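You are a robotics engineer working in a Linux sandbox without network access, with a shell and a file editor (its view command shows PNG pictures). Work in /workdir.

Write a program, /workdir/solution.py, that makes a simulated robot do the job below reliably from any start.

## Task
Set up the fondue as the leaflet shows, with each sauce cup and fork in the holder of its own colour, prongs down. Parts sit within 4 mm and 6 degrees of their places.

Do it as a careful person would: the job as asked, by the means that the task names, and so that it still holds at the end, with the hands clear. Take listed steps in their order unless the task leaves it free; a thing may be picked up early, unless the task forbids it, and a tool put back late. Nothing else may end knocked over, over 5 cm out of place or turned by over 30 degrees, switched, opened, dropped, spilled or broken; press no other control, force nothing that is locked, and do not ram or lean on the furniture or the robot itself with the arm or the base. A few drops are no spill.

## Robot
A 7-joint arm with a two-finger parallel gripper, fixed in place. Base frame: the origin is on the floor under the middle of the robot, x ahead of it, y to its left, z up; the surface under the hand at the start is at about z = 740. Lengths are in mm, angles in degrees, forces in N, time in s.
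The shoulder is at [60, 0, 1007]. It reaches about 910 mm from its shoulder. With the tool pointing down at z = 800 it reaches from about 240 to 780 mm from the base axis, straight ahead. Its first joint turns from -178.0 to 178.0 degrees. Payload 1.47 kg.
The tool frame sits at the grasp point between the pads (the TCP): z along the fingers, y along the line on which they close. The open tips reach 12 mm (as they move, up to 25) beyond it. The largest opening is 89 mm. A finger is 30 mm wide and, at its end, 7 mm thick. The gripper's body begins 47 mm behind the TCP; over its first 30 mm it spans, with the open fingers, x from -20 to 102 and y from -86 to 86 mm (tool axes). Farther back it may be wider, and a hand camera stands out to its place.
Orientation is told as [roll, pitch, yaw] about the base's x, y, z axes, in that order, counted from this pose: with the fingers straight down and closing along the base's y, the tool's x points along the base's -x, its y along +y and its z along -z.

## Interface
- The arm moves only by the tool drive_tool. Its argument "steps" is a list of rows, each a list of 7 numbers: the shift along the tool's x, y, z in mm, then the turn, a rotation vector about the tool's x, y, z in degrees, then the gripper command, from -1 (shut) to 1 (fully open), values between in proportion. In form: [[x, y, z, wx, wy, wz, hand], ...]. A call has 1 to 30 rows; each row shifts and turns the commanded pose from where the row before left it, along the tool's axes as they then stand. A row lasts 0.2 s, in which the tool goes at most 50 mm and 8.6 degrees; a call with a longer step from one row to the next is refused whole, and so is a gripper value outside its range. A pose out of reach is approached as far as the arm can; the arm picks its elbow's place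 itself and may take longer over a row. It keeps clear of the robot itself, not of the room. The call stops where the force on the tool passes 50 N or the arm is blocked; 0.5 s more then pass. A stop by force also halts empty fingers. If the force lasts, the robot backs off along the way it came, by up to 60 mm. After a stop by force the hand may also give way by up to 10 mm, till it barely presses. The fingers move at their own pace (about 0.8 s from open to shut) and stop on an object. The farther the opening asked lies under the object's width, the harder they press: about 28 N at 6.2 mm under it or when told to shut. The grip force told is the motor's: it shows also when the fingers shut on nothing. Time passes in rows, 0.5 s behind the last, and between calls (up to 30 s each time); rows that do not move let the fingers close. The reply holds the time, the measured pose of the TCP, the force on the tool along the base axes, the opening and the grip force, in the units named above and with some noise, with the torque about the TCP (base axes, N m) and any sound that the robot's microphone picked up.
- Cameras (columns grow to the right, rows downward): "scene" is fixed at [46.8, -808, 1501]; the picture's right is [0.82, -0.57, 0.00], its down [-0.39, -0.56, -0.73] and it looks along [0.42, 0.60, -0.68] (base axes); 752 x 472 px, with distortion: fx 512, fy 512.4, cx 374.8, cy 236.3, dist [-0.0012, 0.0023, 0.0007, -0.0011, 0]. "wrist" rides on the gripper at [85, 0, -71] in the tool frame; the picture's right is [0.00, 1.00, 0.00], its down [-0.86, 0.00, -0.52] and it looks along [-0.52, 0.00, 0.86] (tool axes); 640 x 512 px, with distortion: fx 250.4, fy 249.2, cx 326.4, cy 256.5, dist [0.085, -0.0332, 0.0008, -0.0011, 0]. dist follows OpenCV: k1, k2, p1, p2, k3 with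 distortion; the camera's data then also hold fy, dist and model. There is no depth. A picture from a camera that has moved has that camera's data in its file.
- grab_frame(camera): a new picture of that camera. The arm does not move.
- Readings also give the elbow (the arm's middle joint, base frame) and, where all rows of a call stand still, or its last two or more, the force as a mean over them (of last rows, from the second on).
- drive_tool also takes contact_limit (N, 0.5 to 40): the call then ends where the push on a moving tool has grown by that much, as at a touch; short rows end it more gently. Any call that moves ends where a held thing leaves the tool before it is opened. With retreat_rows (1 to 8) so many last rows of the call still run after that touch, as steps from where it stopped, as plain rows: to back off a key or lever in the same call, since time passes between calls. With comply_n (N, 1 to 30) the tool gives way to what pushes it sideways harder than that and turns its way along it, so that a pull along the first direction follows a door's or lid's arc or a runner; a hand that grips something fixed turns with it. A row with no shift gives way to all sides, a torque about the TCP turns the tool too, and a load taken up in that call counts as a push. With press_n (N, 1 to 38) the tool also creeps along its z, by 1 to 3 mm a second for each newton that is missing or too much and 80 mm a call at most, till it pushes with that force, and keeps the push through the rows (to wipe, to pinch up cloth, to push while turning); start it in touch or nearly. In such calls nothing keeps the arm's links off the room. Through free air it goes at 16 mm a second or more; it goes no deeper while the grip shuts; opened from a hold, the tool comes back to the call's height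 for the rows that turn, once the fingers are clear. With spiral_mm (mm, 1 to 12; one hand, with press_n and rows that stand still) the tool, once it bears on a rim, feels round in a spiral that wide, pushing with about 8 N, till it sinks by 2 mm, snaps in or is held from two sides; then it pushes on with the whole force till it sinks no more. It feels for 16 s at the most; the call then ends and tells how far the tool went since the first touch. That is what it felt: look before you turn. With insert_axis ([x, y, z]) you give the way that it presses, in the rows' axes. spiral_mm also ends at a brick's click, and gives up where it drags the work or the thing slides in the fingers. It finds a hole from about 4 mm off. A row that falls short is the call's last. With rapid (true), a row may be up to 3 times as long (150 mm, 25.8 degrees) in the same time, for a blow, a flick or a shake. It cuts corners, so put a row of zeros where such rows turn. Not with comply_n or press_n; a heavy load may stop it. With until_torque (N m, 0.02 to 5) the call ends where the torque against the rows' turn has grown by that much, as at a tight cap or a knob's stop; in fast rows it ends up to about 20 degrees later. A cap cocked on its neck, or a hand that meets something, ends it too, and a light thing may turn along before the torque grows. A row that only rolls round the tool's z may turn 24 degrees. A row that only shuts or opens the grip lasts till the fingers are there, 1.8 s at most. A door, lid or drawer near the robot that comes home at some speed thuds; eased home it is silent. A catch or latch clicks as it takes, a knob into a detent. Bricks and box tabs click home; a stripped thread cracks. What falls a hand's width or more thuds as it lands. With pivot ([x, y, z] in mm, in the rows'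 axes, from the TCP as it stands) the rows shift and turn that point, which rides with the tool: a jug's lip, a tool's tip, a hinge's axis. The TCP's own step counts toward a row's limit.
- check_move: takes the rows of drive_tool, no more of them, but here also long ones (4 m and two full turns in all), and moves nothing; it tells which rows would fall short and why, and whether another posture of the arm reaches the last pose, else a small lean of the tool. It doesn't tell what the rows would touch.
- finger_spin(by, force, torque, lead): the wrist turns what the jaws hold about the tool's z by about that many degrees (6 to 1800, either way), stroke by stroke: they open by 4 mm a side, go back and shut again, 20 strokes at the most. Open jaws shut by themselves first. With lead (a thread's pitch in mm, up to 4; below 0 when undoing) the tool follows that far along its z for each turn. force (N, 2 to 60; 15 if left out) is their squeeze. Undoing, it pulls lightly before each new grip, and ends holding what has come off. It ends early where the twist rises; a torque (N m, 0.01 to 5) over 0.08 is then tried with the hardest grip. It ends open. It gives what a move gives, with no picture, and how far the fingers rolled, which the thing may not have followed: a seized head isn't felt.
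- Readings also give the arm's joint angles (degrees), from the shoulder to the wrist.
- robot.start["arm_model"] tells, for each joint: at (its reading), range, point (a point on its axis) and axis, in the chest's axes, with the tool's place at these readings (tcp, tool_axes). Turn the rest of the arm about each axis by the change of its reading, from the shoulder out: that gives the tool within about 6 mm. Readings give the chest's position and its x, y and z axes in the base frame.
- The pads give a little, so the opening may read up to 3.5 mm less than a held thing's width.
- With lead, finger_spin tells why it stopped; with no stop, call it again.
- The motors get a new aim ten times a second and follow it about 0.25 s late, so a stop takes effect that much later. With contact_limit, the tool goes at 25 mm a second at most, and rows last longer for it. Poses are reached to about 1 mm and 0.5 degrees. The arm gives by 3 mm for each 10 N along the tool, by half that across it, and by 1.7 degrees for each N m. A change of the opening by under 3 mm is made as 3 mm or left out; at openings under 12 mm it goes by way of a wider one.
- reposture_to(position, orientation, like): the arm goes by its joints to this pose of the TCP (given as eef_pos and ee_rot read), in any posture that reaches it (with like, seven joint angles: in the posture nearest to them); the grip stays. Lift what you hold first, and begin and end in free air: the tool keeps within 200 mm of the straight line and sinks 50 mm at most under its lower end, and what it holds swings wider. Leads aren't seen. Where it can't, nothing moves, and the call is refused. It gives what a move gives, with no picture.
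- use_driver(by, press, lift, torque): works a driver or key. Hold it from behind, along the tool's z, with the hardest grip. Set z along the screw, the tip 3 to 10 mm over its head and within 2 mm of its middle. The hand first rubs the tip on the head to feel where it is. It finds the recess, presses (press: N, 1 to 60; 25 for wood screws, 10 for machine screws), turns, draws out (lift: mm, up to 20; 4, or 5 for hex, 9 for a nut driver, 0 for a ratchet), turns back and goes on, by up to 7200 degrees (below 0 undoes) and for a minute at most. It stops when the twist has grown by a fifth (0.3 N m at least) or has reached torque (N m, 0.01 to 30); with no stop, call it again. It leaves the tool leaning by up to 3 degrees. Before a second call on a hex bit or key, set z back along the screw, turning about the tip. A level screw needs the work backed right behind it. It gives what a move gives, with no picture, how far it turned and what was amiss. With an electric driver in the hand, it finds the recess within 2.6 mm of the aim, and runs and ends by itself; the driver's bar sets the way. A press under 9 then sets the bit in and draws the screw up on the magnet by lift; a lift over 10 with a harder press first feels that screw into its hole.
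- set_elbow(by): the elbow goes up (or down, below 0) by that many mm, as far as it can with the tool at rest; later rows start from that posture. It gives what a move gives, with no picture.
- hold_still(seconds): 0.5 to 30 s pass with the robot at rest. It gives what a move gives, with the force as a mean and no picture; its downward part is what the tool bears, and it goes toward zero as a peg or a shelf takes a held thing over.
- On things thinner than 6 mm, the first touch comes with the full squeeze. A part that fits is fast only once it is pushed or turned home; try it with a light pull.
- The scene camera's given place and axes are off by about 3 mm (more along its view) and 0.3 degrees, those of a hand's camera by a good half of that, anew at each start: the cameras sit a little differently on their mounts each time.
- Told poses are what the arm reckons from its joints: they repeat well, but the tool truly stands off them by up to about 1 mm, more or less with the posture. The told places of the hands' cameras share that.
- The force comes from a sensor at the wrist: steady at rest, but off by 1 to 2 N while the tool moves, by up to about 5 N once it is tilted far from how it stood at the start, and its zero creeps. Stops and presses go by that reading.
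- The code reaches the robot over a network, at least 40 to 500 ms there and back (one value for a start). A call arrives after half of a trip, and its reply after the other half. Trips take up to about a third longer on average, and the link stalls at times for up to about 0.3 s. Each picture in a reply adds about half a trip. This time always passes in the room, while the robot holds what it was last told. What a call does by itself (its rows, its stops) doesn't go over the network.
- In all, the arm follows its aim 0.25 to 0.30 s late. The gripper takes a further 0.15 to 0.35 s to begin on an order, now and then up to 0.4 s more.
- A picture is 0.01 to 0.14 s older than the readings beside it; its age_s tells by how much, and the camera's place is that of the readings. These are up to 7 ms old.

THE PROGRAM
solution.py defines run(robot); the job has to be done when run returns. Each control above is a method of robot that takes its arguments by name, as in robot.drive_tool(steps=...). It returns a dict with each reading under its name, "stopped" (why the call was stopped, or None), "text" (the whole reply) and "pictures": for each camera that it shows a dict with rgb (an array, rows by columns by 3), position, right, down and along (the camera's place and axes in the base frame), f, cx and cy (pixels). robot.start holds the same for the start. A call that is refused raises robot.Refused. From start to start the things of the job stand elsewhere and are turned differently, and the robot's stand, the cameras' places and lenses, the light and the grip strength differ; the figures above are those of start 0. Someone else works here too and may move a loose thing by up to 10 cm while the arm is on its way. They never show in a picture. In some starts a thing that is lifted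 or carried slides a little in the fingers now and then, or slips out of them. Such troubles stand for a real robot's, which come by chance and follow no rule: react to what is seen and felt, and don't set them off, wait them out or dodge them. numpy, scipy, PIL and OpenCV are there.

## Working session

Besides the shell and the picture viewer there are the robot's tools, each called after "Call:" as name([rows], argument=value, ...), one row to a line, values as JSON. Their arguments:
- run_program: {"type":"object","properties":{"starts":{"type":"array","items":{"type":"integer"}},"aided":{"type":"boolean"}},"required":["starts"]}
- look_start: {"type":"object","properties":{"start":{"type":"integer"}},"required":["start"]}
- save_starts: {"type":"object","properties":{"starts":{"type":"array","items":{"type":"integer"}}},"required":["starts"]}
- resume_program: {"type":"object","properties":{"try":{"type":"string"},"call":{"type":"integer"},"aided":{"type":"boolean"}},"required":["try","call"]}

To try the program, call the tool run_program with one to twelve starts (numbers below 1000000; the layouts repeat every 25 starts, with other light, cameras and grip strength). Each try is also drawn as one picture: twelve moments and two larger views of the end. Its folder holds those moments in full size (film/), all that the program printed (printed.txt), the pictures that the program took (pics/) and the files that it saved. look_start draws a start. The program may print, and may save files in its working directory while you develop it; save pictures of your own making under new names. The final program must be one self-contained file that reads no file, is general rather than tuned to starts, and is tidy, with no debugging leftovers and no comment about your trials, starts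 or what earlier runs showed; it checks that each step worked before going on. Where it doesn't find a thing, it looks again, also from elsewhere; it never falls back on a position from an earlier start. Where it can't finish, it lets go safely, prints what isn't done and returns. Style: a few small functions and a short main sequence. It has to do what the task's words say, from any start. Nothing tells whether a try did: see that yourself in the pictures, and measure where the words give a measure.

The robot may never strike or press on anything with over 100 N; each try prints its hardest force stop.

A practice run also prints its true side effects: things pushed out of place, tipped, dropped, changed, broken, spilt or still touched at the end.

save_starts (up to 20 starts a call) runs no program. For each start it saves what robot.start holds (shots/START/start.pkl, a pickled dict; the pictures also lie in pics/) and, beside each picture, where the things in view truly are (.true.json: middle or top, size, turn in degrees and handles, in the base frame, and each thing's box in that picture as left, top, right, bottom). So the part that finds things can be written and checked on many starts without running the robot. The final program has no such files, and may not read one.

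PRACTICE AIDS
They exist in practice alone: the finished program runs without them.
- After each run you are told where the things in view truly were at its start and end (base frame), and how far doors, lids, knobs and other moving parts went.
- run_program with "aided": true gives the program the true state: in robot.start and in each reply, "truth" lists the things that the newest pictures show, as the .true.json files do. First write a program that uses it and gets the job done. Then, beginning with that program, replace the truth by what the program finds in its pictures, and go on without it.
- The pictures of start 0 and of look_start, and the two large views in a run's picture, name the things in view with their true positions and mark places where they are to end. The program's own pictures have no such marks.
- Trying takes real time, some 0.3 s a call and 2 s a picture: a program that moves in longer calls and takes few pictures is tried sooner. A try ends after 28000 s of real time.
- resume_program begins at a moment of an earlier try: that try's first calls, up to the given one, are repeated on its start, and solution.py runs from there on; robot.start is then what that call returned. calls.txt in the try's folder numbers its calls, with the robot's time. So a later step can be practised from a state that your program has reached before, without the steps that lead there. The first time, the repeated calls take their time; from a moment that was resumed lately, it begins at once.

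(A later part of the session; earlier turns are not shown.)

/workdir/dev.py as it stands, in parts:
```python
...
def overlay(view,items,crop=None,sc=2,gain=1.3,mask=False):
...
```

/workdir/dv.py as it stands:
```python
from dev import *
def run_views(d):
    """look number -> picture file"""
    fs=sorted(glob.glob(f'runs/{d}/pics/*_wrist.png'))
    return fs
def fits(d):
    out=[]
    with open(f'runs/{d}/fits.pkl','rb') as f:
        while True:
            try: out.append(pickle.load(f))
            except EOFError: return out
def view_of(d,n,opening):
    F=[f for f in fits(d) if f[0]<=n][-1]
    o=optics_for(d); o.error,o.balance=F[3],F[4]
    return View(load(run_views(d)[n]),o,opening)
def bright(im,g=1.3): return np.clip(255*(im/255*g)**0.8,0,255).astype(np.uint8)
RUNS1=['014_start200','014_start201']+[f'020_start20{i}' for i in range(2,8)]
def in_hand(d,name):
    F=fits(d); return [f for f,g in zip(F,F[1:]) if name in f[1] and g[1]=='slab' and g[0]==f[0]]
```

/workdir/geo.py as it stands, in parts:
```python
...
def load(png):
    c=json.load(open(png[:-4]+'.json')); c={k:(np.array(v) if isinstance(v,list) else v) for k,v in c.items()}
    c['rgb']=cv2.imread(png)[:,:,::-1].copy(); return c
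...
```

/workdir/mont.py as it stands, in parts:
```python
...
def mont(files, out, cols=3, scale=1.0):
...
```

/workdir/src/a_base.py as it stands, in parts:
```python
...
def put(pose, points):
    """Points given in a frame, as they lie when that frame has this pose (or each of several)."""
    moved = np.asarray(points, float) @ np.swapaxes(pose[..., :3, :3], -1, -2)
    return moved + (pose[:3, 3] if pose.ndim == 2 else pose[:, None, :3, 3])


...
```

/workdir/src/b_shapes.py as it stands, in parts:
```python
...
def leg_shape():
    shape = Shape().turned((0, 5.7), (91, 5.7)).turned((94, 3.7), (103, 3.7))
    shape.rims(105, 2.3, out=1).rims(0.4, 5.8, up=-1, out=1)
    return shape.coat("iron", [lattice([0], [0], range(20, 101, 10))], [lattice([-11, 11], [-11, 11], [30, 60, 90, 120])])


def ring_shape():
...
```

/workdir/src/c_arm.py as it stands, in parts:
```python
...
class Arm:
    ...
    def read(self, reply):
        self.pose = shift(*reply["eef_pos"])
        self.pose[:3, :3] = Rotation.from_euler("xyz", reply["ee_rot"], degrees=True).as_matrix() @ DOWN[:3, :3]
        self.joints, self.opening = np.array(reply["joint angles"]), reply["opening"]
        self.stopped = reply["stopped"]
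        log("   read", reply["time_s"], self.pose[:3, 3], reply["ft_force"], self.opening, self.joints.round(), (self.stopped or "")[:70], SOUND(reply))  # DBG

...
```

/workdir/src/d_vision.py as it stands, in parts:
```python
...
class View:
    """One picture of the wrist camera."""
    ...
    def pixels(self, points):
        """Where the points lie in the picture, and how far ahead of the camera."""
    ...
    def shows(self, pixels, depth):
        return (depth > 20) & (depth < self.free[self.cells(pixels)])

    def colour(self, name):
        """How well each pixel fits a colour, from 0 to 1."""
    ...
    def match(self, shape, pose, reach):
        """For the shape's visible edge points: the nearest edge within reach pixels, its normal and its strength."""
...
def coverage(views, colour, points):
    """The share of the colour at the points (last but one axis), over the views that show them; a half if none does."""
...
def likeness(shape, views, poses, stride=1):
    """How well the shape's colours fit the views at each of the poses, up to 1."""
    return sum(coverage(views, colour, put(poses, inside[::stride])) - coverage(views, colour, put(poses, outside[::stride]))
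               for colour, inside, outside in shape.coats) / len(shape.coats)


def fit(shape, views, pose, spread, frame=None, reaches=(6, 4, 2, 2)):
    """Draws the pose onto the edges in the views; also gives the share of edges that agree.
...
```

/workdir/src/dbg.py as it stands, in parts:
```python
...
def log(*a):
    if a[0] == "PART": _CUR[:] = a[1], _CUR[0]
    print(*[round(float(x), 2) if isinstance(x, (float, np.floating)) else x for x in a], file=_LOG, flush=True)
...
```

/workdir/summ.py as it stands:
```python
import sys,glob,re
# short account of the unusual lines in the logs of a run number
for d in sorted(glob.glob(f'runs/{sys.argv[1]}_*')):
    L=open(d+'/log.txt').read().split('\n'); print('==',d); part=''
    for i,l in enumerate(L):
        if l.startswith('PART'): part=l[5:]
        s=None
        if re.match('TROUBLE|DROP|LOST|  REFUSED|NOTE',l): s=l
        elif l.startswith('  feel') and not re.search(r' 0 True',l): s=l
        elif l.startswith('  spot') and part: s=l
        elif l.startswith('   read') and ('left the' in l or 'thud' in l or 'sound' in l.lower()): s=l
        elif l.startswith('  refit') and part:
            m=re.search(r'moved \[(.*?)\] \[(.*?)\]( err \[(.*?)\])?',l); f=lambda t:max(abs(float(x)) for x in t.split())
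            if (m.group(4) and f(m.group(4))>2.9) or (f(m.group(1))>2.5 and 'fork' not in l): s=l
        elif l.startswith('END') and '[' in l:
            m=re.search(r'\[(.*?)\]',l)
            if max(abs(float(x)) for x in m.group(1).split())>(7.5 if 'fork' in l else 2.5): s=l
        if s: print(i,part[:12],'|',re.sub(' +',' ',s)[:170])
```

Call:
run_program(starts=[208,209,210,211], aided=true)

```text
start 208: the program ran to its end; ended at 590 s after 285 calls; force stops 0; side effects: none; picture: runs/022_start208/film.png
truly, at the start (base frame, mm): soapstone fondue slab middle [478.0, -88.0, 784.0], turned -86.0 degrees; burner cup middle [679.0, 134.0, 749.0], turned -70.0 degrees; fuel tin middle [562.0, 163.0, 756.0], turned 117.0 degrees; burner crown middle [819.0, 163.0, 748.0], turned 167.0 degrees; iron leg middle [645.0, -323.0, 798.0], turned -97.0 degrees; iron leg middle [639.0, -373.0, 798.0], turned -97.0 degrees; iron leg middle [633.0, -422.0, 798.0], turned -97.0 degrees; pot ring middle [374.0, 329.0, 748.0], turned 34.0 degrees; fondue pot middle [401.0, 155.0, 777.0], turned -1.0 degrees; splash guard middle [580.0, 341.0, 756.0], turned -76.0 degrees; green sauce cup middle [348.0, -285.0, 758.0], turned -90.0 degrees; red sauce cup middle [319.0, -418.0, 758.0], turned -125.0 degrees; blue sauce cup middle [468.0, -594.0, 758.0], turned 61.0 degrees; yellow sauce cup middle [334.0, -581.0, 758.0], turned 21.0 degrees; blue fondue fork middle [426.0, -371.0, 762.0], turned -10.0 degrees; yellow fondue fork middle [467.0, -378.0, 762.0], turned -10.0 degrees
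truly, at the end (base frame, mm): soapstone fondue slab middle [478.0, -88.0, 784.0], turned -86.0 degrees; burner cup middle [478.0, -88.0, 767.0], turned -73.0 degrees; burner crown middle [479.0, -87.0, 789.0], turned 134.0 degrees; iron leg middle [448.0, -146.0, 811.0], turned -82.0 degrees; iron leg middle [441.0, -34.0, 811.0], turned -27.0 degrees; iron leg middle [542.0, -83.0, 810.0], turned -30.0 degrees; pot ring middle [488.0, -87.0, 858.0], turned -86.0 degrees; fondue pot middle [478.0, -88.0, 897.0], turned -86.0 degrees; splash guard middle [478.0, -88.0, 945.0], turned -120.0 degrees; green sauce cup middle [561.0, -161.0, 776.0], turned -37.0 degrees; red sauce cup middle [394.0, -13.0, 776.0], turned -63.0 degrees; blue sauce cup middle [552.0, -4.0, 776.0], turned 99.0 degrees; yellow sauce cup middle [405.0, -171.0, 776.0], turned 60.0 degrees; blue fondue fork middle [598.0, -51.0, 868.0], turned -76.0 degrees; yellow fondue fork middle [459.0, -211.0, 868.0], turned 76.0 degrees; red fondue fork middle [442.0, 36.0, 868.0], turned -41.0 degrees
The fondue is set up.

start 209: the program ran to its end; ended at 670 s after 302 calls; force stops 0; side effects: none; picture: runs/022_start209/film.png
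truly, at the start (base frame, mm): soapstone fondue slab middle [480.0, 0.0, 784.0], turned -90.0 degrees; burner cup middle [597.0, 206.0, 749.0], turned -77.0 degrees; fuel tin middle [699.0, 337.0, 756.0], turned -95.0 degrees; burner crown middle [576.0, 300.0, 748.0], turned 78.0 degrees; iron leg middle [662.0, -239.0, 798.0], turned -108.0 degrees; iron leg middle [646.0, -286.0, 798.0], turned -108.0 degrees; iron leg middle [631.0, -334.0, 798.0], turned -108.0 degrees; pot ring middle [401.0, 477.0, 748.0], turned -21.0 degrees; fondue pot middle [375.0, 256.0, 777.0], turned 3.0 degrees; splash guard middle [578.0, 429.0, 756.0], turned -103.0 degrees; green sauce cup middle [349.0, -222.0, 758.0], turned -98.0 degrees; red sauce cup middle [342.0, -321.0, 758.0], turned 155.0 degrees; blue sauce cup middle [443.0, -478.0, 758.0], turned -53.0 degrees; yellow sauce cup middle [326.0, -462.0, 758.0], turned -43.0 degrees; blue fondue fork middle [419.0, -304.0, 762.0], turned -5.0 degrees; yellow fondue fork middle [461.0, -307.0, 762.0], turned -5.0 degrees
truly, at the end (base frame, mm): soapstone fondue slab middle [480.0, 0.0, 784.0], turned -90.0 degrees; burner cup middle [480.0, 1.0, 767.0], turned -109.0 degrees; burner crown middle [480.0, 1.0, 789.0], turned 34.0 degrees; iron leg middle [447.0, -57.0, 811.0], turned -85.0 degrees; iron leg middle [544.0, 0.0, 811.0], turned -14.0 degrees; iron leg middle [448.0, 56.0, 811.0], turned -71.0 degrees; pot ring middle [490.0, 0.0, 858.0], turned -90.0 degrees; fondue pot middle [480.0, 0.0, 897.0], turned -90.0 degrees; splash guard middle [480.0, 1.0, 945.0], turned -141.0 degrees; green sauce cup middle [558.0, -78.0, 776.0], turned -51.0 degrees; red sauce cup middle [402.0, 79.0, 776.0], turned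 -142.0 degrees; blue sauce cup middle [558.0, 79.0, 776.0], turned -16.0 degrees; yellow sauce cup middle [401.0, -78.0, 776.0], turned 2.0 degrees; blue fondue fork middle [597.0, 31.0, 868.0], turned -80.0 degrees; yellow fondue fork middle [463.0, -122.0, 868.0], turned 75.0 degrees; red fondue fork middle [458.0, 119.0, 868.0], turned -45.0 degrees
The fondue is set up.

start 210: the program ran to its end; ended at 582 s after 285 calls; force stops 0; side effects: none; picture: runs/022_start210/film.png
truly, at the start (base frame, mm): soapstone fondue slab middle [462.0, -122.0, 784.0], turned -90.0 degrees; burner cup middle [672.0, 168.0, 749.0], turned -8.0 degrees; fuel tin middle [659.0, 35.0, 756.0], turned -114.0 degrees; burner crown middle [570.0, 188.0, 748.0], turned 163.0 degrees; iron leg middle [633.0, -369.0, 798.0], turned -69.0 degrees; iron leg middle [651.0, -416.0, 798.0], turned -69.0 degrees; iron leg middle [669.0, -462.0, 798.0], turned -69.0 degrees; pot ring middle [409.0, 310.0, 748.0], turned 69.0 degrees; fondue pot middle [392.0, 116.0, 777.0], turned 3.0 degrees; splash guard middle [707.0, 306.0, 756.0], turned -141.0 degrees; green sauce cup middle [546.0, -615.0, 758.0], turned -121.0 degrees; red sauce cup middle [317.0, -470.0, 758.0], turned 82.0 degrees; blue sauce cup middle [346.0, -568.0, 758.0], turned -52.0 degrees; yellow sauce cup middle [340.0, -706.0, 758.0], turned -75.0 degrees; blue fondue fork middle [438.0, -449.0, 762.0], turned 3.0 degrees; yellow fondue fork middle [480.0, -447.0, 762.0], turned 3.0 degrees
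truly, at the end (base frame, mm): soapstone fondue slab middle [462.0, -122.0, 784.0], turned -90.0 degrees; burner cup middle [463.0, -123.0, 767.0], turned -24.0 degrees; fuel tin middle [464.0, -123.0, 778.0], turned -138.0 degrees; burner crown middle [464.0, -122.0, 789.0], turned 130.0 degrees; iron leg middle [527.0, -122.0, 811.0], turned -31.0 degrees; iron leg middle [429.0, -178.0, 811.0], turned -48.0 degrees; iron leg middle [430.0, -66.0, 810.0], turned -52.0 degrees; pot ring middle [457.0, -113.0, 858.0], turned 30.0 degrees; fondue pot middle [462.0, -121.0, 897.0], turned -91.0 degrees; splash guard middle [461.0, -121.0, 945.0], turned -177.0 degrees; green sauce cup middle [541.0, -201.0, 776.0], turned -34.0 degrees; red sauce cup middle [385.0, -43.0, 776.0], turned 144.0 degrees; blue sauce cup middle [542.0, -45.0, 776.0], turned -16.0 degrees; yellow sauce cup middle [384.0, -200.0, 776.0], turned -34.0 degrees; blue fondue fork middle [589.0, -88.0, 868.0], turned -80.0 degrees; yellow fondue fork middle [445.0, -248.0, 868.0], turned 72.0 degrees
The fondue is set up.

start 211: the program ran to its end; ended at 654 s after 279 calls; force stops 0; side effects: none; picture: runs/022_start211/film.png
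truly, at the start (base frame, mm): soapstone fondue slab middle [444.0, 314.0, 784.0], turned -43.0 degrees; burner cup middle [382.0, 699.0, 749.0], turned 128.0 degrees; fuel tin middle [488.0, 558.0, 756.0], turned -71.0 degrees; burner crown middle [310.0, 570.0, 748.0], turned -38.0 degrees; iron leg middle [718.0, 257.0, 798.0], turned -25.0 degrees; iron leg middle [764.0, 236.0, 798.0], turned -25.0 degrees; iron leg middle [809.0, 215.0, 798.0], turned -25.0 degrees; pot ring middle [33.0, 607.0, 748.0], turned -79.0 degrees; fondue pot middle [191.0, 434.0, 777.0], turned 50.0 degrees; splash guard middle [199.0, 724.0, 756.0], turned 66.0 degrees; green sauce cup middle [483.0, 80.0, 758.0], turned -45.0 degrees; red sauce cup middle [508.0, -11.0, 758.0], turned -59.0 degrees; blue sauce cup middle [590.0, -48.0, 758.0], turned -12.0 degrees; yellow sauce cup middle [639.0, -138.0, 758.0], turned 16.0 degrees; blue fondue fork middle [639.0, 45.0, 762.0], turned 43.0 degrees; yellow fondue fork middle [670.0, 74.0, 762.0], turned 43.0 degrees
truly, at the end (base frame, mm): soapstone fondue slab middle [444.0, 314.0, 784.0], turned -43.0 degrees; burner cup middle [445.0, 314.0, 767.0], turned 120.0 degrees; burner crown middle [445.0, 314.0, 789.0], turned -99.0 degrees; iron leg middle [381.0, 329.0, 811.0], turned 28.0 degrees; iron leg middle [488.0, 361.0, 811.0], turned -8.0 degrees; pot ring middle [447.0, 304.0, 858.0], turned -164.0 degrees; fondue pot middle [444.0, 314.0, 897.0], turned -43.0 degrees; splash guard middle [445.0, 314.0, 945.0], turned 15.0 degrees; red sauce cup middle [333.0, 311.0, 776.0], turned 18.0 degrees; blue sauce cup middle [442.0, 425.0, 776.0], turned 19.0 degrees; yellow sauce cup middle [448.0, 203.0, 776.0], turned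 60.0 degrees; blue fondue fork middle [502.0, 421.0, 868.0], turned -31.0 degrees; yellow fondue fork middle [515.0, 211.0, 868.0], turned 105.0 degrees; red fondue fork middle [340.0, 389.0, 868.0], turned 0.0 degrees; green fondue fork middle [551.0, 381.0, 868.0], turned 107.0 degrees; leaflet middle [684.0, 593.0, 873.0], turned -48.0 degrees
red sauce cup: the arm was stopped on its way
The fondue is set up.
```

```bash
cd /workdir && python3 summ.py 022 && python3 inh.py 022 | cut -c1-150 && python3 - <<'EOF'
import glob,re,numpy as np,collections
np.set_printoptions(precision=2,suppress=True)
R=collections.defaultdict(list)
for d in glob.glob('runs/022_*'):
    L=open(d+'/log.txt').read().split('\n')
    for i,l in enumerate(L):
        m=re.match(r'   off (\d+) \[(.*?)\] \[(.*?)\]',l)
        if m and 'stopped' not in L[i-1]:
            n=int(m.group(1)); R['1' if n==1 else 'short' if n<12 else 'long' if n<30 else '30'].append([float(x) for x in (m.group(2)+' '+m.group(3)).split()])
for k,a in R.items(): a=np.array(a); print(k,len(a),a.mean(0),a.std(0),abs(a).max(0))
EOF
```

```text
== runs/022_start208
1  | NOTE unwind [ 79.9 -54.5 -44.6 126.6 -35.2 96.8 -134.8]
101 burner cup |  feel burner cup 1 True 2.15
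108 burner cup |  feel burner cup 2 True 2.05
115 burner cup |  feel burner cup 3 True 2.95
125 burner cup |  feel burner cup 4 True 1.54
299 red sauce cu |  feel red sauce cup 1 True 3.09
306 red sauce cu |  feel red sauce cup 2 True 1.49
645 red fondue f | NOTE doubt red fondue fork
662 red fondue f |  spot red fondue fork 3 170 [0.09, 0.57, 0.56] 
697 green fondue | NOTE doubt green fondue fork
714 green fondue |  spot green fondue fork 3 170 [0.07, 0.48, 0.34] 
== runs/022_start209
1  | NOTE unwind [ 42.4 -9.1 -9. 112. -1.5 77. -146.1]
327 iron leg |  feel iron leg 1 True 19.21
334 iron leg |  feel iron leg 2 True 18.21
341 iron leg |  feel iron leg 3 True 19.61
351 iron leg |  feel iron leg 4 True -0.46
377 iron leg |  refit iron leg 0.1 moved [-0.3 -0.1 2.8] [0. 0. 0.] err [-2. 0.8 2.1] tilt 0.2/0
662 green fondue | NOTE doubt green fondue fork
679 green fondue |  spot green fondue fork 3 170 [0.08, 0.39, 0.32] 
707 green fondue |  spot green fondue fork 3 170 [0.09, 0.41, 0.25] 
739 green fondue | NOTE doubt green fondue fork
756 green fondue |  spot green fondue fork 3 170 [0.1, 0.45, 0.42] 
== runs/022_start210
1  | NOTE unwind [-37.4 -16.2 8.9 114.4 2.5 81.5 150.8]
101 burner cup |  feel burner cup 1 True 3.2
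108 burner cup |  feel burner cup 2 True 1.9
348 iron leg |  feel iron leg 1 True 21.42
355 iron leg |  feel iron leg 2 True -0.58
531 splash guard |  feel splash guard 1 True 4.59
538 splash guard |  feel splash guard 2 True 1.39
579 blue fondue  | NOTE doubt blue fondue fork
598 blue fondue  |  spot blue fondue fork 3 170 [0.15, 0.39, 0.45] err [ 1.2 1.2 -0.6] tilt 2.7/3
636 yellow fondu |  feel yellow fondue fork 1 True -0.31
728 green fondue | END splash guard [-2.6 1.2 1. ] tilt 0 yaw -177
== runs/022_start211
1  | NOTE unwind [ 86.6 -36.7 -57.9 113.3 -30.4 88.6 -144.5]
181 yellow sauce |  refit yellow sauce cup 0.19 moved [-0.8 0.7 -3.4] [-0.2 -0.2 1.4] err [0.2 0.4 1.8] tilt 0.3/0
244 red sauce cu |  read 224.9 [538.1 62.4 834.6] [-0.1, 0.3, 0.1] 1.2 [-32. 17. 41. 124. -17. 45. 47.] stopped in row 8: the held thing left the tool; the commanded pose is 
246 red sauce cu | TROUBLE the arm was stopped on its way
266 red sauce cu |  spot red sauce cup 3 170 [0.69, 0.63, 0.0] err [-0.9 0.1 0. ] tilt 0.0/0
302 red sauce cu |  feel red sauce cup 1 True 4.81
309 red sauce cu |  feel red sauce cup 2 True 1.11
612 yellow fondu | NOTE doubt yellow fondue fork
629 yellow fondu |  spot yellow fondue fork 3 170 [0.09, 0.53, 0.47] err [-0.6 0.5 0.8] tilt 2.4/2
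('conf', 'burner crown') 4 score [0.41, 0.42, 0.44] err sd [0.9 0.6 0.3] mean [0.3 0.1 0.9] max [1.5 1.  1.2] prior sd [0.9 0.4 0.4] max [1.3 0.8 1.2]
('conf', 'burner cup') 4 score [0.19, 0.2, 0.26] err sd [0.9 0.2 0.2] mean [0.5 0.5 0.3] max [1.8 0.8 0.6] prior sd [0.6 0.5 0.6] max [1.4 0.6 1.9] ti
('conf', 'cup') 16 score [0.24, 0.26, 0.34] err sd [0.8 0.6 0.3] mean [0.2 0.2 0.8] max [1.8 1.3 1.3] prior sd [0.8 0.6 0.5] max [1.3 1.6 2.4] tilts 
('conf', 'fork') 8 score [0.27, 0.28, 0.38] err sd [0.9 1.5 0.9] mean [-0.2  0.6  0.3] max [1.6 2.5 1.8] prior sd [1.6 1.2 0.7] max [2.9 2.6 1.1] tilt
('conf', 'guard') 4 score [0.23, 0.26, 0.36] err sd [0.9 0.5 0.3] mean [-0.3  0.2  0.1] max [1.3 0.7 0.4] prior sd [0.7 0.7 0.3] max [1.2 1.2 0.5] til
('conf', 'leg') 12 score [0.11, 0.11, 0.22] err sd [0.7 0.8 0.7] mean [0.1 0.4 0.8] max [1.7 2.1 2.8] prior sd [0.8 0.5 0.7] max [1.6 0.9 3. ] tilts 
('conf', 'pot') 4 score [0.24, 0.25, 0.26] err sd [0.7 0.1 0.3] mean [-0.1  0.4  0.1] max [1.1 0.6 0.5] prior sd [0.7 0.6 0.2] max [1.  1.3 0.5] tilts
('conf', 'ring') 4 score [0.15, 0.15, 0.18] err sd [0.7 0.5 0.6] mean [ 0.2  0.1 -0. ] max [1.  0.9 0.8] prior sd [1.  0.7 0.4] max [1.4 1.1 0.9] tilt
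('conf', 'tin') 4 score [0.31, 0.32, 0.4] err sd [0.7 0.6 0.5] mean [0.6 0.3 0.8] max [1.5 1.2 1.6] prior sd [0.9 0.3 0.6] max [1.4 0.5 1.6] tilts 
('hand', 'burner crown') 4 score [0.43, 0.44, 0.46] err sd [0.4 0.4 0.4] mean [ 0.2  0.1 -0.1] max [0.7 0.7 0.7] prior sd [0.8 0.6 0.2] max [1.8 0.9 0
('hand', 'burner cup') 7 score [0.17, 0.18, 0.18] err sd [0.8 0.5 0.4] mean [-0.1  0.  -0.5] max [1.2 1.1 1. ] prior sd [0.8 0.5 0.5] max [1.7 1.  0.9
('hand', 'cup') 18 score [0.1, 0.14, 0.2] err sd [0.7 0.5 0.5] mean [0.2 0.2 0.6] max [1.7 1.2 1.8] prior sd [1.1 0.7 1.3] max [2.1 1.7 5.2] tilts [1,
('hand', 'fork') 9 score [0.26, 0.26, 0.37] err sd [0.8 1.1 0.4] mean [-0.1  0.  -0.2] max [1.3 1.6 1. ] prior sd [0.8 1.1 0.4] max [1.2 2.6 0.7] tilt
('hand', 'guard') 5 score [0.17, 0.19, 0.23] err sd [1.  0.5 0.5] mean [0.2 0.2 0.5] max [1.7 0.9 1.2] prior sd [1.  1.  0.4] max [1.7 1.2 0.8] tilts 
('hand', 'leg') 15 score [0.01, 0.04, 0.1] err sd [1.2 0.7 0.8] mean [-0.2  0.2 -0. ] max [2.  1.4 2.1] prior sd [1.2 0.8 0.3] max [2.3 1.6 0.7] tilts
('hand', 'pot') 4 score [0.19, 0.2, 0.22] err sd [0.5 0.1 0.3] mean [-0.2  0.4  0.2] max [0.7 0.5 0.6] prior sd [0.9 1.1 0.2] max [1.9 2.7 2.2] tilts 
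('hand', 'ring') 4 score [0.16, 0.16, 0.2] err sd [1.  0.3 0.4] mean [0.5 0.2 0.2] max [2.  0.7 0.8] prior sd [1.6 0.9 0.4] max [3.3 2.  0.8] tilts [0
('hand', 'tin') 4 score [0.28, 0.28, 0.28] err sd [0.7 0.4 0.4] mean [0.3 0.2 0.8] max [1.3 0.7 1.3] prior sd [1.1 0.8 0.3] max [2.2 1.1 0.7] tilts [0
('pick', 'burner crown') 4 score [0.45, 0.45, 0.5] err sd [0.7 0.5 0.2] mean [-0.   0.   0.7] max [1.  0.6 1. ] prior sd [0.8 0.7 0. ] max [1.2 1.2 0.
('pick', 'burner cup') 4 score [0.42, 0.43, 0.44] err sd [0.9 0.5 0.2] mean [-0.2  0.4 -0.2] max [1.4 1.1 0.4] prior sd [0.8 0.7 0. ] max [1.3 1.3 0.2
('pick', 'cup') 17 score [0.24, 0.27, 0.31] err sd [0.7 0.5 0.3] mean [0.3 0.2 0.6] max [1.7 1.3 1.3] prior sd [0.7 1.1 0. ] max [1.4 2.  0. ] tilts 
('pick', 'fork') 8 score [0.25, 0.27, 0.36] err sd [0.8 0.6 0.3] mean [0.1 0.  0.4] max [1.5 0.9 0.8] prior sd [0.9 0.9 0. ] max [1.3 2.  0. ] tilts 
('pick', 'guard') 4 score [0.31, 0.32, 0.36] err sd [0.8 0.9 0.1] mean [-0.1  0.4  0.2] max [1.4 1.3 0.4] prior sd [0.8 0.6 0. ] max [1.2 1.3 0. ] til
('pick', 'leg') 12 score [0.08, 0.1, 0.32] err sd [0.9 0.6 0.2] mean [0.1 0.4 0.5] max [1.6 1.4 0.9] prior sd [0.9 0.7 0. ] max [1.8 1.7 0.5] tilts 
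('pick', 'pot') 4 score [0.29, 0.29, 0.3] err sd [0.5 0.7 0.1] mean [0.4 0.  0.2] max [1.2 1.  0.3] prior sd [0.7 0.6 0. ] max [1.8 0.8 0. ] tilts 
('pick', 'ring') 4 score [0.33, 0.34, 0.38] err sd [0.5 0.9 0.1] mean [0.6 0.5 0.2] max [1.2 1.6 0.3] prior sd [0.7 0.7 0. ] max [1.6 1.4 0. ] tilts 
('pick', 'tin') 4 score [0.4, 0.41, 0.45] err sd [1.1 0.7 0.1] mean [0.3 0.4 0.4] max [1.9 1.1 0.5] prior sd [1.  0.4 0. ] max [1.9 1.1 0.3] tilts 
('slab', 'slab') 79 score [0.0, 0.04, 0.14] err sd [1.  0.7 0.2] mean [0.2 0.5 0.2] max [2.4 2.2 1. ] prior sd [0.9 0.6 0. ] max [1.6 1.5 0. ] tilts 
short 156 [-0.14  0.06  0.02 -0.   -0.    0.01] [0.53 0.48 0.57 0.14 0.14 0.14] [2.4 1.4 3.2 0.5 0.7 0.5]
long 171 [-0.04  0.02 -0.16  0.    0.01  0.01] [0.7  0.52 0.77 0.16 0.18 0.18] [2.4 1.6 2.3 0.5 0.5 0.4]
1 182 [ 0.04 -0.    0.02 -0.    0.01  0.01] [0.55 0.52 0.5  0.16 0.16 0.18] [2.2 2.7 1.9 0.5 0.4 0.5]
30 51 [-0.09 -0.08  0.23 -0.05  0.   -0.03] [0.96 0.78 0.97 0.17 0.16 0.18] [3.3 2.6 2.8 0.4 0.4 0.5]
```

```bash
cd /workdir && grep -h "held thing left" -r runs/022_start211/ --include=*.txt | cut -c1-400 | head -3; ls runs/022_start211; sed -n 1,5p runs/022_start211/calls.txt | cut -c1-300; grep -n "refit iron" runs/022_start*/log.txt | awk '{print $1,$5}' | tr '\n' ' ' | sed 's/runs.022_start//g; s/.log.txt//g'; sed -n 72,128p runs/022_start208/log.txt | cut -c1-170
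```

```text
   read 224.9 [538.1  62.4 834.6] [-0.1, 0.3, 0.1] 1.2 [-32.  17.  41. 124. -17.  45.  47.] stopped in row 8: the held thing left the tool; the commanded pose is  
calls.txt
film
film.png
fits.pkl
log.txt
pics
printed.txt
solution.py
1 1.4 s drive_tool
2 5.2 s reposture_to
3 9.6 s drive_tool
4 9.8 s grab_frame
5 15.0 s drive_tool
208:354: 0.26 208:365: 0.1 208:376: 0.15 208:386: 0.08 208:397: 0.16 208:408: 0.25 208:418: 0.45 208:429: 0.15 208:440: 0.25 209:301: 0.14 209:312: 0.05 209:322: 0.03 209:346: 0.01 209:357: 0.11 209:367: 0.09 209:378: 0.1 209:389: 0.22 209:399: 0.15 209:410: 0.11 209:421: 0.29 210:322: 0.45 210:333: 0.11 210:343: 0.13 210:361: 0.13 210:371: 0.38 210:384: 0.1 210:395: 0.11 210:405: 0.4 210:416: 0.13 210:427: 0.22 211:357: 0.34 211:368: 0.1 211:379: 0.13 211:389: 0.29 211:402: 0.1 211:413: 0.22 211:423: 0.36 211:434: 0.08 211:445: 0.23    read 71.2 [681.4 134.9 797.3] [-0.1, 0.1, 0.1] 79.9 [  2.  34.  10. 107. -20.  20.  22.]  
   off 25 [-0.  -0.5 -1.4] [ 0.1  0.1 -0.1]
  look 9
  refit burner cup 0.42 moved [-0.4 -1.1 -0.2] [0. 0. 0.] err [ 0.3  0.1 -0.4] tilt 0.0/0
   read 72.3 [680.8 134.4 798.3] [0.0, 0.4, 0.1] 79.9 [  2.  34.  10. 107. -20.  20.  22.]  
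   off 1 [-0.2  0.1  0.5] [ 0.1  0.  -0.1]
   read 74.1 [681.6 134.5 768.6] [-0.2, 0.1, 0.1] 79.9 [  4.  38.   8. 107. -22.  17.  23.]  
   off 6 [ 0.6  0.2 -0.3] [-0.2 -0.3 -0.1]
   read 76.1 [681.5 134.6 768.4] [-0.2, 0.3, 0.1] 58.0 [  4.  38.   8. 107. -22.  17.  23.]  
  predict [-40.   8.  31. 152.  27.   1. -41.]
  route 20 top 828.56 [480.1 -86.8 807.6] [487.9 -10.2 193.8   0.2  20.3]
   read 80.8 [480.5 -87.1 808.2] [0.1, 0.3, -0.5] 58.0 [-36.   3.  27. 152.  28.   6. -41.]  
   off 20 [ 0.4 -0.3  0.6] [-0.1  0.1  0.1]
  look 10
  refit burner cup 0.18 moved [-0.1 -0.   0.2] [0.  0.3 0.8] err [-0.7 -0.1 -0. ] tilt 0.2/0
  refit slab 0.27 moved [-0.5 -0.4  0.2] [ 0.  0. -0.] err [-0.6  0.5  0.2] tilt 0.0/0
   read 82.3 [480.8 -87.  808.3] [-0.1, 0.3, -0.6] 58.0 [-35.   3.  26. 153.  28.   5. -39.]  
   off 1 [1.2 0.1 0.4] [-0.3 -0.1 -0. ]
   read 84.7 [479.9 -87.5 788.9] [-0.1, -0.1, 0.3] 58.0 [-36.   8.  28. 152.  30.   1. -42.] stopped in row 9: the force on the tool changed by as much as was aske 
   off 9 [ 0.3 -0.4  7.3] [0.  0.1 0. ]
  feel burner cup 0 True 2.29
   read 85.5 [479.8 -87.2 795.3] [-0.4, 0.0, -0.4] 58.0 [-36.   6.  27. 152.  30.   2. -41.]  
   off 1 [-0.1  0.3 -0.6] [ 0. -0.  0.]
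  look 11
  refit burner cup 0.18 moved [-0.2 -0.  -0.2] [0.2 0.2 0.5] err [-0.2 -0.2 -0.3] tilt 0.3/0
  refit slab 0.25 moved [-0.  -0.6  0.2] [0. 0. 0.] err [-0.2  0.2  0.2] tilt 0.0/0
   read 86.9 [481.8 -87.1 795.5] [-0.1, 0.1, -0.4] 58.0 [-35.   6.  27. 152.  29.   1. -40.]  
   off 1 [-0.   0.1 -0. ] [-0.1 -0.2 -0.1]
   read 88.4 [481.5 -87.6 788.9] [-0.6, 0.2, 0.7] 58.0 [-36.   8.  28. 152.  30.   0. -41.] stopped in row 5: the force on the tool changed by as much as was aske 
   off 5 [-0.3 -0.4  7.2] [-0.  -0.2 -0.2]
  feel burner cup 1 True 2.15
   read 89.2 [481.  -87.5 795.5] [-0.1, 0.5, -0.9] 58.0 [-35.   6.  26. 152.  28.   2. -40.]  
   off 1 [-0.5  0.1 -0.4] [0.1 0.4 0. ]
   read 90.2 [478.9 -87.  795.9] [-0.2, 0.2, -0.6] 58.0 [-36.   6.  27. 153.  30.   2. -42.]  
   off 1 [0.5 0.3 0.2] [0.2 0.2 0.3]
   read 91.8 [479.9 -88.  788.8] [-0.7, 0.0, 1.0] 58.0 [-36.   8.  28. 153.  31.   0. -42.] stopped in row 5: the force on the tool changed by as much as was aske 
   off 5 [ 1.5 -0.7  7.1] [-0.  -0.2 -0.2]
  feel burner cup 2 True 2.05
   read 92.6 [478.6 -87.2 795.9] [0.0, 0.4, -0.5] 58.0 [-36.   6.  28. 153.  31.   1. -42.]  
   off 1 [-1.3  0.8  0.1] [-0.1 -0.   0.1]
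   read 93.4 [480.6 -85.8 795.6] [-0.2, 0.4, -0.4] 58.0 [-35.   6.  27. 152.  29.   2. -41.]  
   off 1 [-0.3 -0.  -0.3] [0.2 0.3 0.4]
   read 94.8 [481.2 -86.2 789.7] [-0.6, -0.4, 0.2] 58.0 [-35.   8.  27. 152.  30.   1. -41.] stopped in row 4: the force on the tool changed by as much as was aske 
   off 5 [ 0.3 -0.4  8. ] [0.2 0.1 0.2]
  feel burner cup 3 True 2.95
   read 95.7 [481.  -85.5 796.8] [-0.1, 0.4, -0.4] 58.0 [-35.   6.  27. 152.  30.   2. -41.]  
   off 1 [-0.2  0.7  0.1] [0. 0. 0.]
  look 12
  refit burner cup 0.17 moved [ 0.1 -0.  -0. ] [-0.5 -2.1 -0.1] err [-0.4 -0.2 -0.8] tilt 2.3/3
  refit slab 0.27 moved [-0.3 -0.5  0.5] [0. 0. 0.] err [-0.4  0.4  0.5] tilt 0.0/0
   read 97.1 [480.  -88.8 797. ] [-0.4, 0.2, -0.5] 58.0 [-33.   5.  23. 152.  24.   6. -36.]  
   off 1 [-0.1  0.1  0.2] [ 0.1 -0.   0.1]
   read 98.7 [479.9 -89.2 788.5] [-0.3, 0.3, 0.6] 58.0 [-33.   7.  23. 152.  24.   4. -37.] stopped in row 5: the force on the tool changed by as much as was aske 
   off 5 [-0.2 -0.3  6.5] [ 0.1 -0.   0.1]
  feel burner cup 4 True 1.54
   read 100.1 [479.9 -89.2 788.5] [-0.1, 0.1, 0.3] 75.2 [-33.   7.  23. 152.  24.   4. -37.]  
   read 101.3 [479.6 -88.9 820.6] [-0.3, 0.1, 0.2] 75.2 [-33.   0.  22. 152.  23.  11. -35.]  
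```

```bash
cd /workdir && cat > feel.py <<'EOF'
import sys,glob,re,numpy as np,collections
R=collections.defaultdict(lambda:([],[]))
for d in sorted(sum((glob.glob(f'runs/{a}_*') for a in sys.argv[1:]),[])):
    L=[l for l in open(d+'/log.txt').read().split('\n') if l.startswith(('  feel','  confirm','PART'))]
    for l,nx in zip(L,L[1:]):
        m=re.match(r'  feel (.*) (\d+) (True|False) (.*)',l)
        if m:
            n=m.group(1); n=n if 'burner' in n else n.split()[-1]
            R[n][nx.startswith('  feel')].append(round(float(m.group(4).strip('[]').split()[-1]),1))
for k,(a,b) in R.items(): print(k,len(a),'last: mean %.1f sd %.1f'%(np.mean(a),np.std(a)),sorted(a)[:1],sorted(a)[-5:],'| earlier',sorted(b))
EOF
python3 feel.py 014 020; echo; python3 feel.py 021 022; grep -n -B12 -A3 "feel red sauce cup 0" runs/022_start208/log.txt | cut -c1-170
```

```text
burner cup 8 last: mean 1.2 sd 0.7 [-0.1] [1.1, 1.4, 1.5, 1.9, 2.2] | earlier []
tin 8 last: mean -0.1 sd 0.7 [-1.6] [0.1, 0.1, 0.3, 0.5, 0.7] | earlier []
burner crown 8 last: mean 0.7 sd 0.6 [0.1] [0.6, 0.6, 0.6, 0.9, 2.0] | earlier []
cup 32 last: mean 0.7 sd 0.9 [-1.0] [2.0, 2.1, 2.2, 2.4, 2.4] | earlier [3.1, 3.1, 5.0, 5.1]
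leg 24 last: mean -0.2 sd 0.8 [-1.2] [0.2, 0.3, 0.6, 0.8, 2.4] | earlier [2.5, 2.6, 2.6, 18.7, 18.7, 18.9, 19.2, 21.2]
ring 8 last: mean -0.2 sd 0.5 [-0.7] [-0.6, -0.2, -0.1, 0.3, 0.6] | earlier []
pot 8 last: mean -0.2 sd 0.7 [-1.3] [-0.3, 0.0, 0.2, 0.3, 1.0] | earlier []
guard 8 last: mean 1.0 sd 0.6 [-0.1] [0.9, 1.3, 1.3, 1.7, 1.8] | earlier []
fork 30 last: mean -0.0 sd 1.5 [-5.2] [1.2, 1.2, 1.3, 1.3, 1.4] | earlier [68.9, 69.3, 69.6, 69.6, 69.7, 69.8]

burner cup 5 last: mean 1.4 sd 0.4 [0.6] [0.6, 1.5, 1.5, 1.7, 1.9] | earlier [2.0, 2.1, 2.2, 2.3, 3.0, 3.2]
tin 5 last: mean 0.3 sd 0.5 [-0.3] [-0.3, -0.2, 0.0, 0.7, 1.1] | earlier []
burner crown 5 last: mean 0.7 sd 0.3 [0.2] [0.2, 0.6, 0.7, 0.9, 0.9] | earlier []
cup 20 last: mean 0.8 sd 0.6 [-0.2] [1.5, 1.5, 1.5, 1.8, 2.1] | earlier [2.3, 2.5, 2.5, 2.9, 3.1, 3.4, 3.5, 3.5, 3.6, 4.6, 4.7, 4.8, 4.8, 4.9, 5.1, 5.6]
leg 15 last: mean -0.1 sd 0.6 [-0.6] [0.0, 0.1, 0.1, 0.1, 2.1] | earlier [18.1, 18.2, 18.7, 19.2, 19.6, 21.4]
ring 5 last: mean 0.5 sd 0.3 [0.1] [0.1, 0.3, 0.3, 0.8, 0.9] | earlier []
pot 5 last: mean -0.3 sd 0.5 [-0.8] [-0.8, -0.6, -0.6, -0.3, 0.6] | earlier []
guard 5 last: mean 0.9 sd 0.4 [0.3] [0.3, 0.7, 0.8, 1.3, 1.4] | earlier [4.6, 5.5]
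fork 20 last: mean 0.3 sd 0.7 [-0.8] [1.0, 1.0, 1.0, 1.0, 1.3] | earlier [69.5, 70.8]
278-   read 217.0 [ 318.8 -416.9  777.9] [-0.3, -0.2, 0.4] 55.1 [-34.  23. -24. 123.  16.  36. -11.]  
279-  predict [ -0.  -6.  -2. 156.  -0.  29.  -6.]
280-  route 28 top 853.01 [394.  -13.6 830.4] [394.2  -2.  185.9  -0.1  -0. ]
281-   read 223.4 [393.8 -13.6 829.9] [-0.1, 0.0, -0.4] 55.1 [ -1. -12.  -2. 155.  -0.  37.  -6.]  
282-   off 28 [-0.2  0.  -0.5] [ 0.  -0.1 -0.1]
283-  look 27
284-  refit red sauce cup 0.25 moved [-0.4 -0.1  0. ] [-0.   0.3  0.2] err [ 0.6 -0.6  0.3] tilt 0.1/0
285-  refit slab 0.11 moved [ 0.4 -0.3  0.1] [ 0.  0. -0.] err [0.3 0.6 0.1] tilt 0.0/0
286-   read 224.8 [394.5 -14.4 829.5] [-0.5, 0.0, -0.5] 55.1 [ -1. -12.  -2. 155.  -0.  37.  -6.]  
287-   off 1 [-0.1 -0.6 -0.6] [-0.   0.3  0.1]
288-   read 228.1 [394.6 -14.3 798. ] [-0.8, -0.1, -0.4] 55.1 [ -1.  -6.  -2. 157.  -1.  29.  -6.] stopped in row 14: the force on the tool changed by as much as was ask 
289-   off 14 [-0.  -0.5  7.7] [-0.3 -0.1  0.1]
290:  feel red sauce cup 0 True 2.5
291-   read 228.9 [394.7 -14.4 805.1] [-0.3, -0.1, -0.4] 55.1 [ -1.  -8.  -2. 156.  -1.  31.  -6.]  
292-   off 1 [ 0.1 -0.1  0.1] [-0. -0.  0.]
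293-  look 28
```

```bash
cd /workdir && sed -n '385,386p' runs/022_start208/log.txt; sed -n '300,301p;321,322p' runs/022_start209/log.txt; python3 - <<'EOF'
from dv import *
s=leg_shape(); ims=[]
for d,ks in (('022_start208',(0,3,4)),('022_start209',(0,1,4))):
    F=[f for f in fits(d) if f[1]=='iron leg' and f[0]>8]
    for k in ks:
        f=F[k]; v=view_of(d,f[0],34 if k in(0,3) else 12); c=put(f[2],[0,0,60])
        print(d,k,likeness(s,[v],f[2]),fit(s,[v],f[2],np.ones(6)*.1)[1], [coverage([v],'iron',put(f[2],X)) for X in s.coats[0][1:]])
        ims.append(overlay(v,[(s,f[2])],(c,60),2)); 
        v.lens=dict(v.lens,rgb=(255*v.colour('iron')[...,None]*np.ones(3))); ims.append(overlay(v,[],(c,60),2,gain=1))
mont(ims,'v/a.png',6)
EOF
```

```text
  look 36
  refit iron leg 0.08 moved [-0.9 -0.6 -0. ] [0. 0. 0.] err [-0.1  0.2  0.5] tilt 0.0/0
  look 30
  refit iron leg 0.14 moved [ 0.3 -0.5  0. ] [ 0.  0. -0.] err [0.9 0.5 0.5] tilt 0.0/0
  look 32
  refit iron leg 0.03 moved [-0.4 -0.2 -1.1] [-0.1  0.   0. ] err [-1.7  1.1 -1.2] tilt 0.4/1
022_start208 0 0.4276872106960842 0.6072925938975398 [np.float64(0.6129736985479083), np.float64(0.18528648785182408)]
022_start208 3 0.1274056945528303 0.6661782818538382 [np.float64(0.3278063876288278), np.float64(0.2004006930759975)]
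022_start208 4 0.2979111387616113 0.5274274187200751 [np.float64(0.7698782001222884), np.float64(0.47196706136067706)]
022_start209 0 0.22310606070927214 0.6390554151501626 [np.float64(0.40717733757836483), np.float64(0.1840712768690927)]
022_start209 1 0.10596356221607761 0.46580737455857213 [np.float64(0.5974612491471427), np.float64(0.4914976869310651)]
022_start209 4 0.16213078324387709 0.46510931050262627 [np.float64(0.567440390586853), np.float64(0.40530960734297594)]
```

View /workdir/v/a.png

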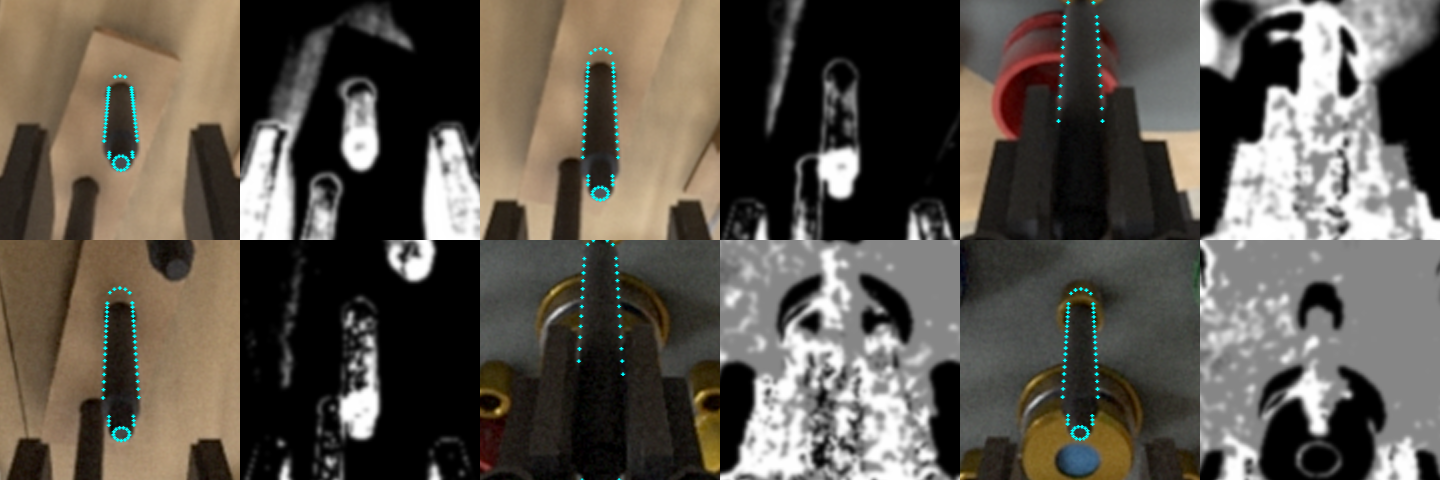

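```bash
cd /workdir && cat > t10.py <<'EOF'
from dv import *
import collections
def maps(v):
    bal=(v.image*v.optics.balance).astype(np.float32); h,s,V=cv2.split(cv2.cvtColor(bal,cv2.COLOR_RGB2HSV))
    g=V/np.median(V[v.hand>0]); r,gr,b=cv2.split(cv2.GaussianBlur(bal,(0,0),1.2)); t=np.interp((r+b-2*gr)/(gr+5),(0.02,0.06),(0,1))
    R=lambda x,a,b: np.interp(x,(a,b),(0,1))
    V8=V.clip(0,255).astype(np.uint8)
    l=V/(cv2.medianBlur(V8,71)+1.)
    c=V/(cv2.morphologyEx(V8,cv2.MORPH_CLOSE,np.ones((45,45)))+1.)
    out={'old':np.minimum(R(s,.5,.4),R(g,.735,.585)),
     'tint':np.minimum(R(s,.5,.4),R(g,.735,.585))*(.45+.55*t),
     'med':R(s,.75,.6)*R(l,.9,.6),
     'clo':R(s,.75,.6)*R(c,.8,.5),
     'medt':R(s,.75,.6)*np.maximum(R(l,.85,.6),t*R(s,.35,.25)*R(g,.9,.7)),
     'ramp':R(s,.75,.6)*np.maximum(R(g,.8,.3),t*R(s,.35,.25)*R(g,.9,.7)),
     'mg':R(s,.75,.6)*np.maximum(R(l,.9,.6)*R(g,.8,.55),t*R(s,.35,.25)*R(g,.9,.7))}
    return {k:cv2.GaussianBlur(m.astype(np.float32),(0,0),1) for k,m in out.items()}
S={'iron leg':leg_shape(),'pot ring':ring_shape()}
R=collections.defaultdict(lambda:collections.defaultdict(list))
for d in [x[5:] for x in sorted(glob.glob('runs/02[02]_*'))]:
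    F=fits(d)
    for i,f in enumerate(F):
        if f[1] not in S: continue
        kind='survey' if f[0]<=8 else 'hand' if F[i+1][1]=='slab' else 'conf' if F[i-1][1]=='slab' else 'pick'
        for n in ([1,2,3,4,5] if kind=='survey' else [f[0]]):
            v=view_of(d,max(n,f[0]),{'hand':12,'survey':89}.get(kind,32)); v=View(load(run_views(d)[n]),v.optics,{'hand':12,'survey':89}.get(kind,32))
            P=put(f[2],S[f[1]].coats[0][1])
            if kind=='survey' and v.shows(*v.pixels(P)).mean()<.9: continue
            for k,m in maps(v).items():
                v.colour=lambda name:m
                R[f[1],kind][k].append(likeness(S[f[1]],[v],f[2]))
for key in sorted(R): print(key,' | '.join(f'{k} '+' '.join('%.2f'%x for x in np.percentile(a,[0,10,50])) for k,a in R[key].items()))
EOF
export OMP_NUM_THREADS=1; python3 t10.py
```

```text
('iron leg', 'conf') old -0.29 -0.23 -0.13 | tint -0.20 -0.12 -0.08 | med -0.26 -0.23 -0.15 | clo -0.26 -0.22 -0.10 | medt -0.26 -0.23 -0.15 | ramp -0.25 -0.22 -0.15 | mg -0.22 -0.19 -0.11
('iron leg', 'hand') old -0.36 -0.36 -0.32 | tint -0.36 -0.36 -0.29 | med -0.36 -0.36 -0.35 | clo -0.36 -0.36 -0.32 | medt -0.36 -0.36 -0.35 | ramp -0.36 -0.36 -0.33 | mg -0.36 -0.36 -0.30
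('iron leg', 'pick') old -0.71 -0.70 -0.56 | tint -0.63 -0.56 -0.46 | med -0.01 -0.00 0.00 | clo 0.00 0.00 0.00 | medt -0.01 -0.00 0.00 | ramp -0.04 -0.00 0.00 | mg 0.00 0.00 0.00
('iron leg', 'survey') old -0.71 -0.71 -0.65 | tint -0.61 -0.54 -0.46 | med -0.02 -0.01 0.00 | clo -0.02 -0.01 0.00 | medt -0.02 -0.01 0.00 | ramp -0.02 -0.01 0.00 | mg -0.02 -0.01 0.00
('pot ring', 'conf') old -0.05 -0.05 -0.05 | tint -0.04 -0.04 -0.03 | med -0.05 -0.05 -0.04 | clo -0.05 -0.04 -0.02 | medt -0.05 -0.05 -0.04 | ramp -0.05 -0.05 -0.04 | mg -0.05 -0.04 -0.02
('pot ring', 'hand') old -0.37 -0.35 -0.27 | tint -0.31 -0.29 -0.21 | med -0.35 -0.27 -0.23 | clo -0.33 -0.25 -0.22 | medt -0.35 -0.27 -0.23 | ramp -0.35 -0.27 -0.24 | mg -0.35 -0.25 -0.23
('pot ring', 'pick') old -0.67 -0.65 -0.41 | tint -0.42 -0.41 -0.27 | med 0.00 0.00 0.00 | clo 0.00 0.00 0.00 | medt 0.00 0.00 0.00 | ramp 0.00 0.00 0.00 | mg 0.00 0.00 0.00
('pot ring', 'survey') old -0.35 -0.18 -0.10 | tint -0.23 -0.17 -0.05 | med 0.00 0.00 0.00 | clo 0.00 0.00 0.00 | medt 0.00 0.00 0.00 | ramp -0.00 -0.00 0.00 | mg 0.00 0.00 0.00
```

```bash
cd /workdir && sed -i 's/R=lambda x,a,b: np.interp(x,(a,b),(0,1))/R=lambda x,a,b: np.clip((x-a)\/(b-a),0,1)/' t10.py && export OMP_NUM_THREADS=1; python3 t10.py
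```

```text
('iron leg', 'conf') old 0.10 0.12 0.30 | tint 0.10 0.23 0.39 | med 0.28 0.50 0.59 | clo 0.31 0.36 0.53 | medt 0.13 0.39 0.56 | ramp 0.09 0.19 0.37 | mg 0.13 0.39 0.55
('iron leg', 'hand') old 0.13 0.21 0.34 | tint 0.02 0.14 0.26 | med 0.03 0.05 0.39 | clo 0.24 0.27 0.36 | medt 0.17 0.28 0.42 | ramp 0.24 0.27 0.35 | mg 0.17 0.28 0.40
('iron leg', 'pick') old 0.13 0.29 0.66 | tint 0.13 0.23 0.66 | med 0.59 0.62 0.69 | clo 0.57 0.59 0.68 | medt 0.59 0.62 0.70 | ramp 0.57 0.60 0.67 | mg 0.59 0.62 0.70
('iron leg', 'survey') old 0.45 0.57 0.66 | tint 0.44 0.57 0.65 | med 0.49 0.54 0.64 | clo 0.49 0.52 0.62 | medt 0.49 0.56 0.65 | ramp 0.52 0.61 0.66 | mg 0.50 0.58 0.66
('pot ring', 'conf') old 0.11 0.19 0.29 | tint 0.27 0.27 0.39 | med 0.14 0.22 0.30 | clo 0.31 0.31 0.37 | medt 0.33 0.40 0.49 | ramp 0.28 0.29 0.40 | mg 0.33 0.39 0.47
('pot ring', 'hand') old 0.36 0.43 0.50 | tint 0.35 0.38 0.47 | med 0.27 0.29 0.31 | clo 0.43 0.43 0.48 | medt 0.39 0.39 0.46 | ramp 0.36 0.38 0.45 | mg 0.39 0.39 0.46
('pot ring', 'pick') old 0.54 0.55 0.61 | tint 0.54 0.56 0.61 | med 0.40 0.44 0.53 | clo 0.48 0.56 0.63 | medt 0.62 0.68 0.69 | ramp 0.56 0.57 0.62 | mg 0.62 0.67 0.69
('pot ring', 'survey') old 0.45 0.51 0.65 | tint 0.47 0.52 0.65 | med 0.48 0.50 0.56 | clo 0.46 0.49 0.56 | medt 0.49 0.51 0.59 | ramp 0.60 0.61 0.65 | mg 0.55 0.59 0.63
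```

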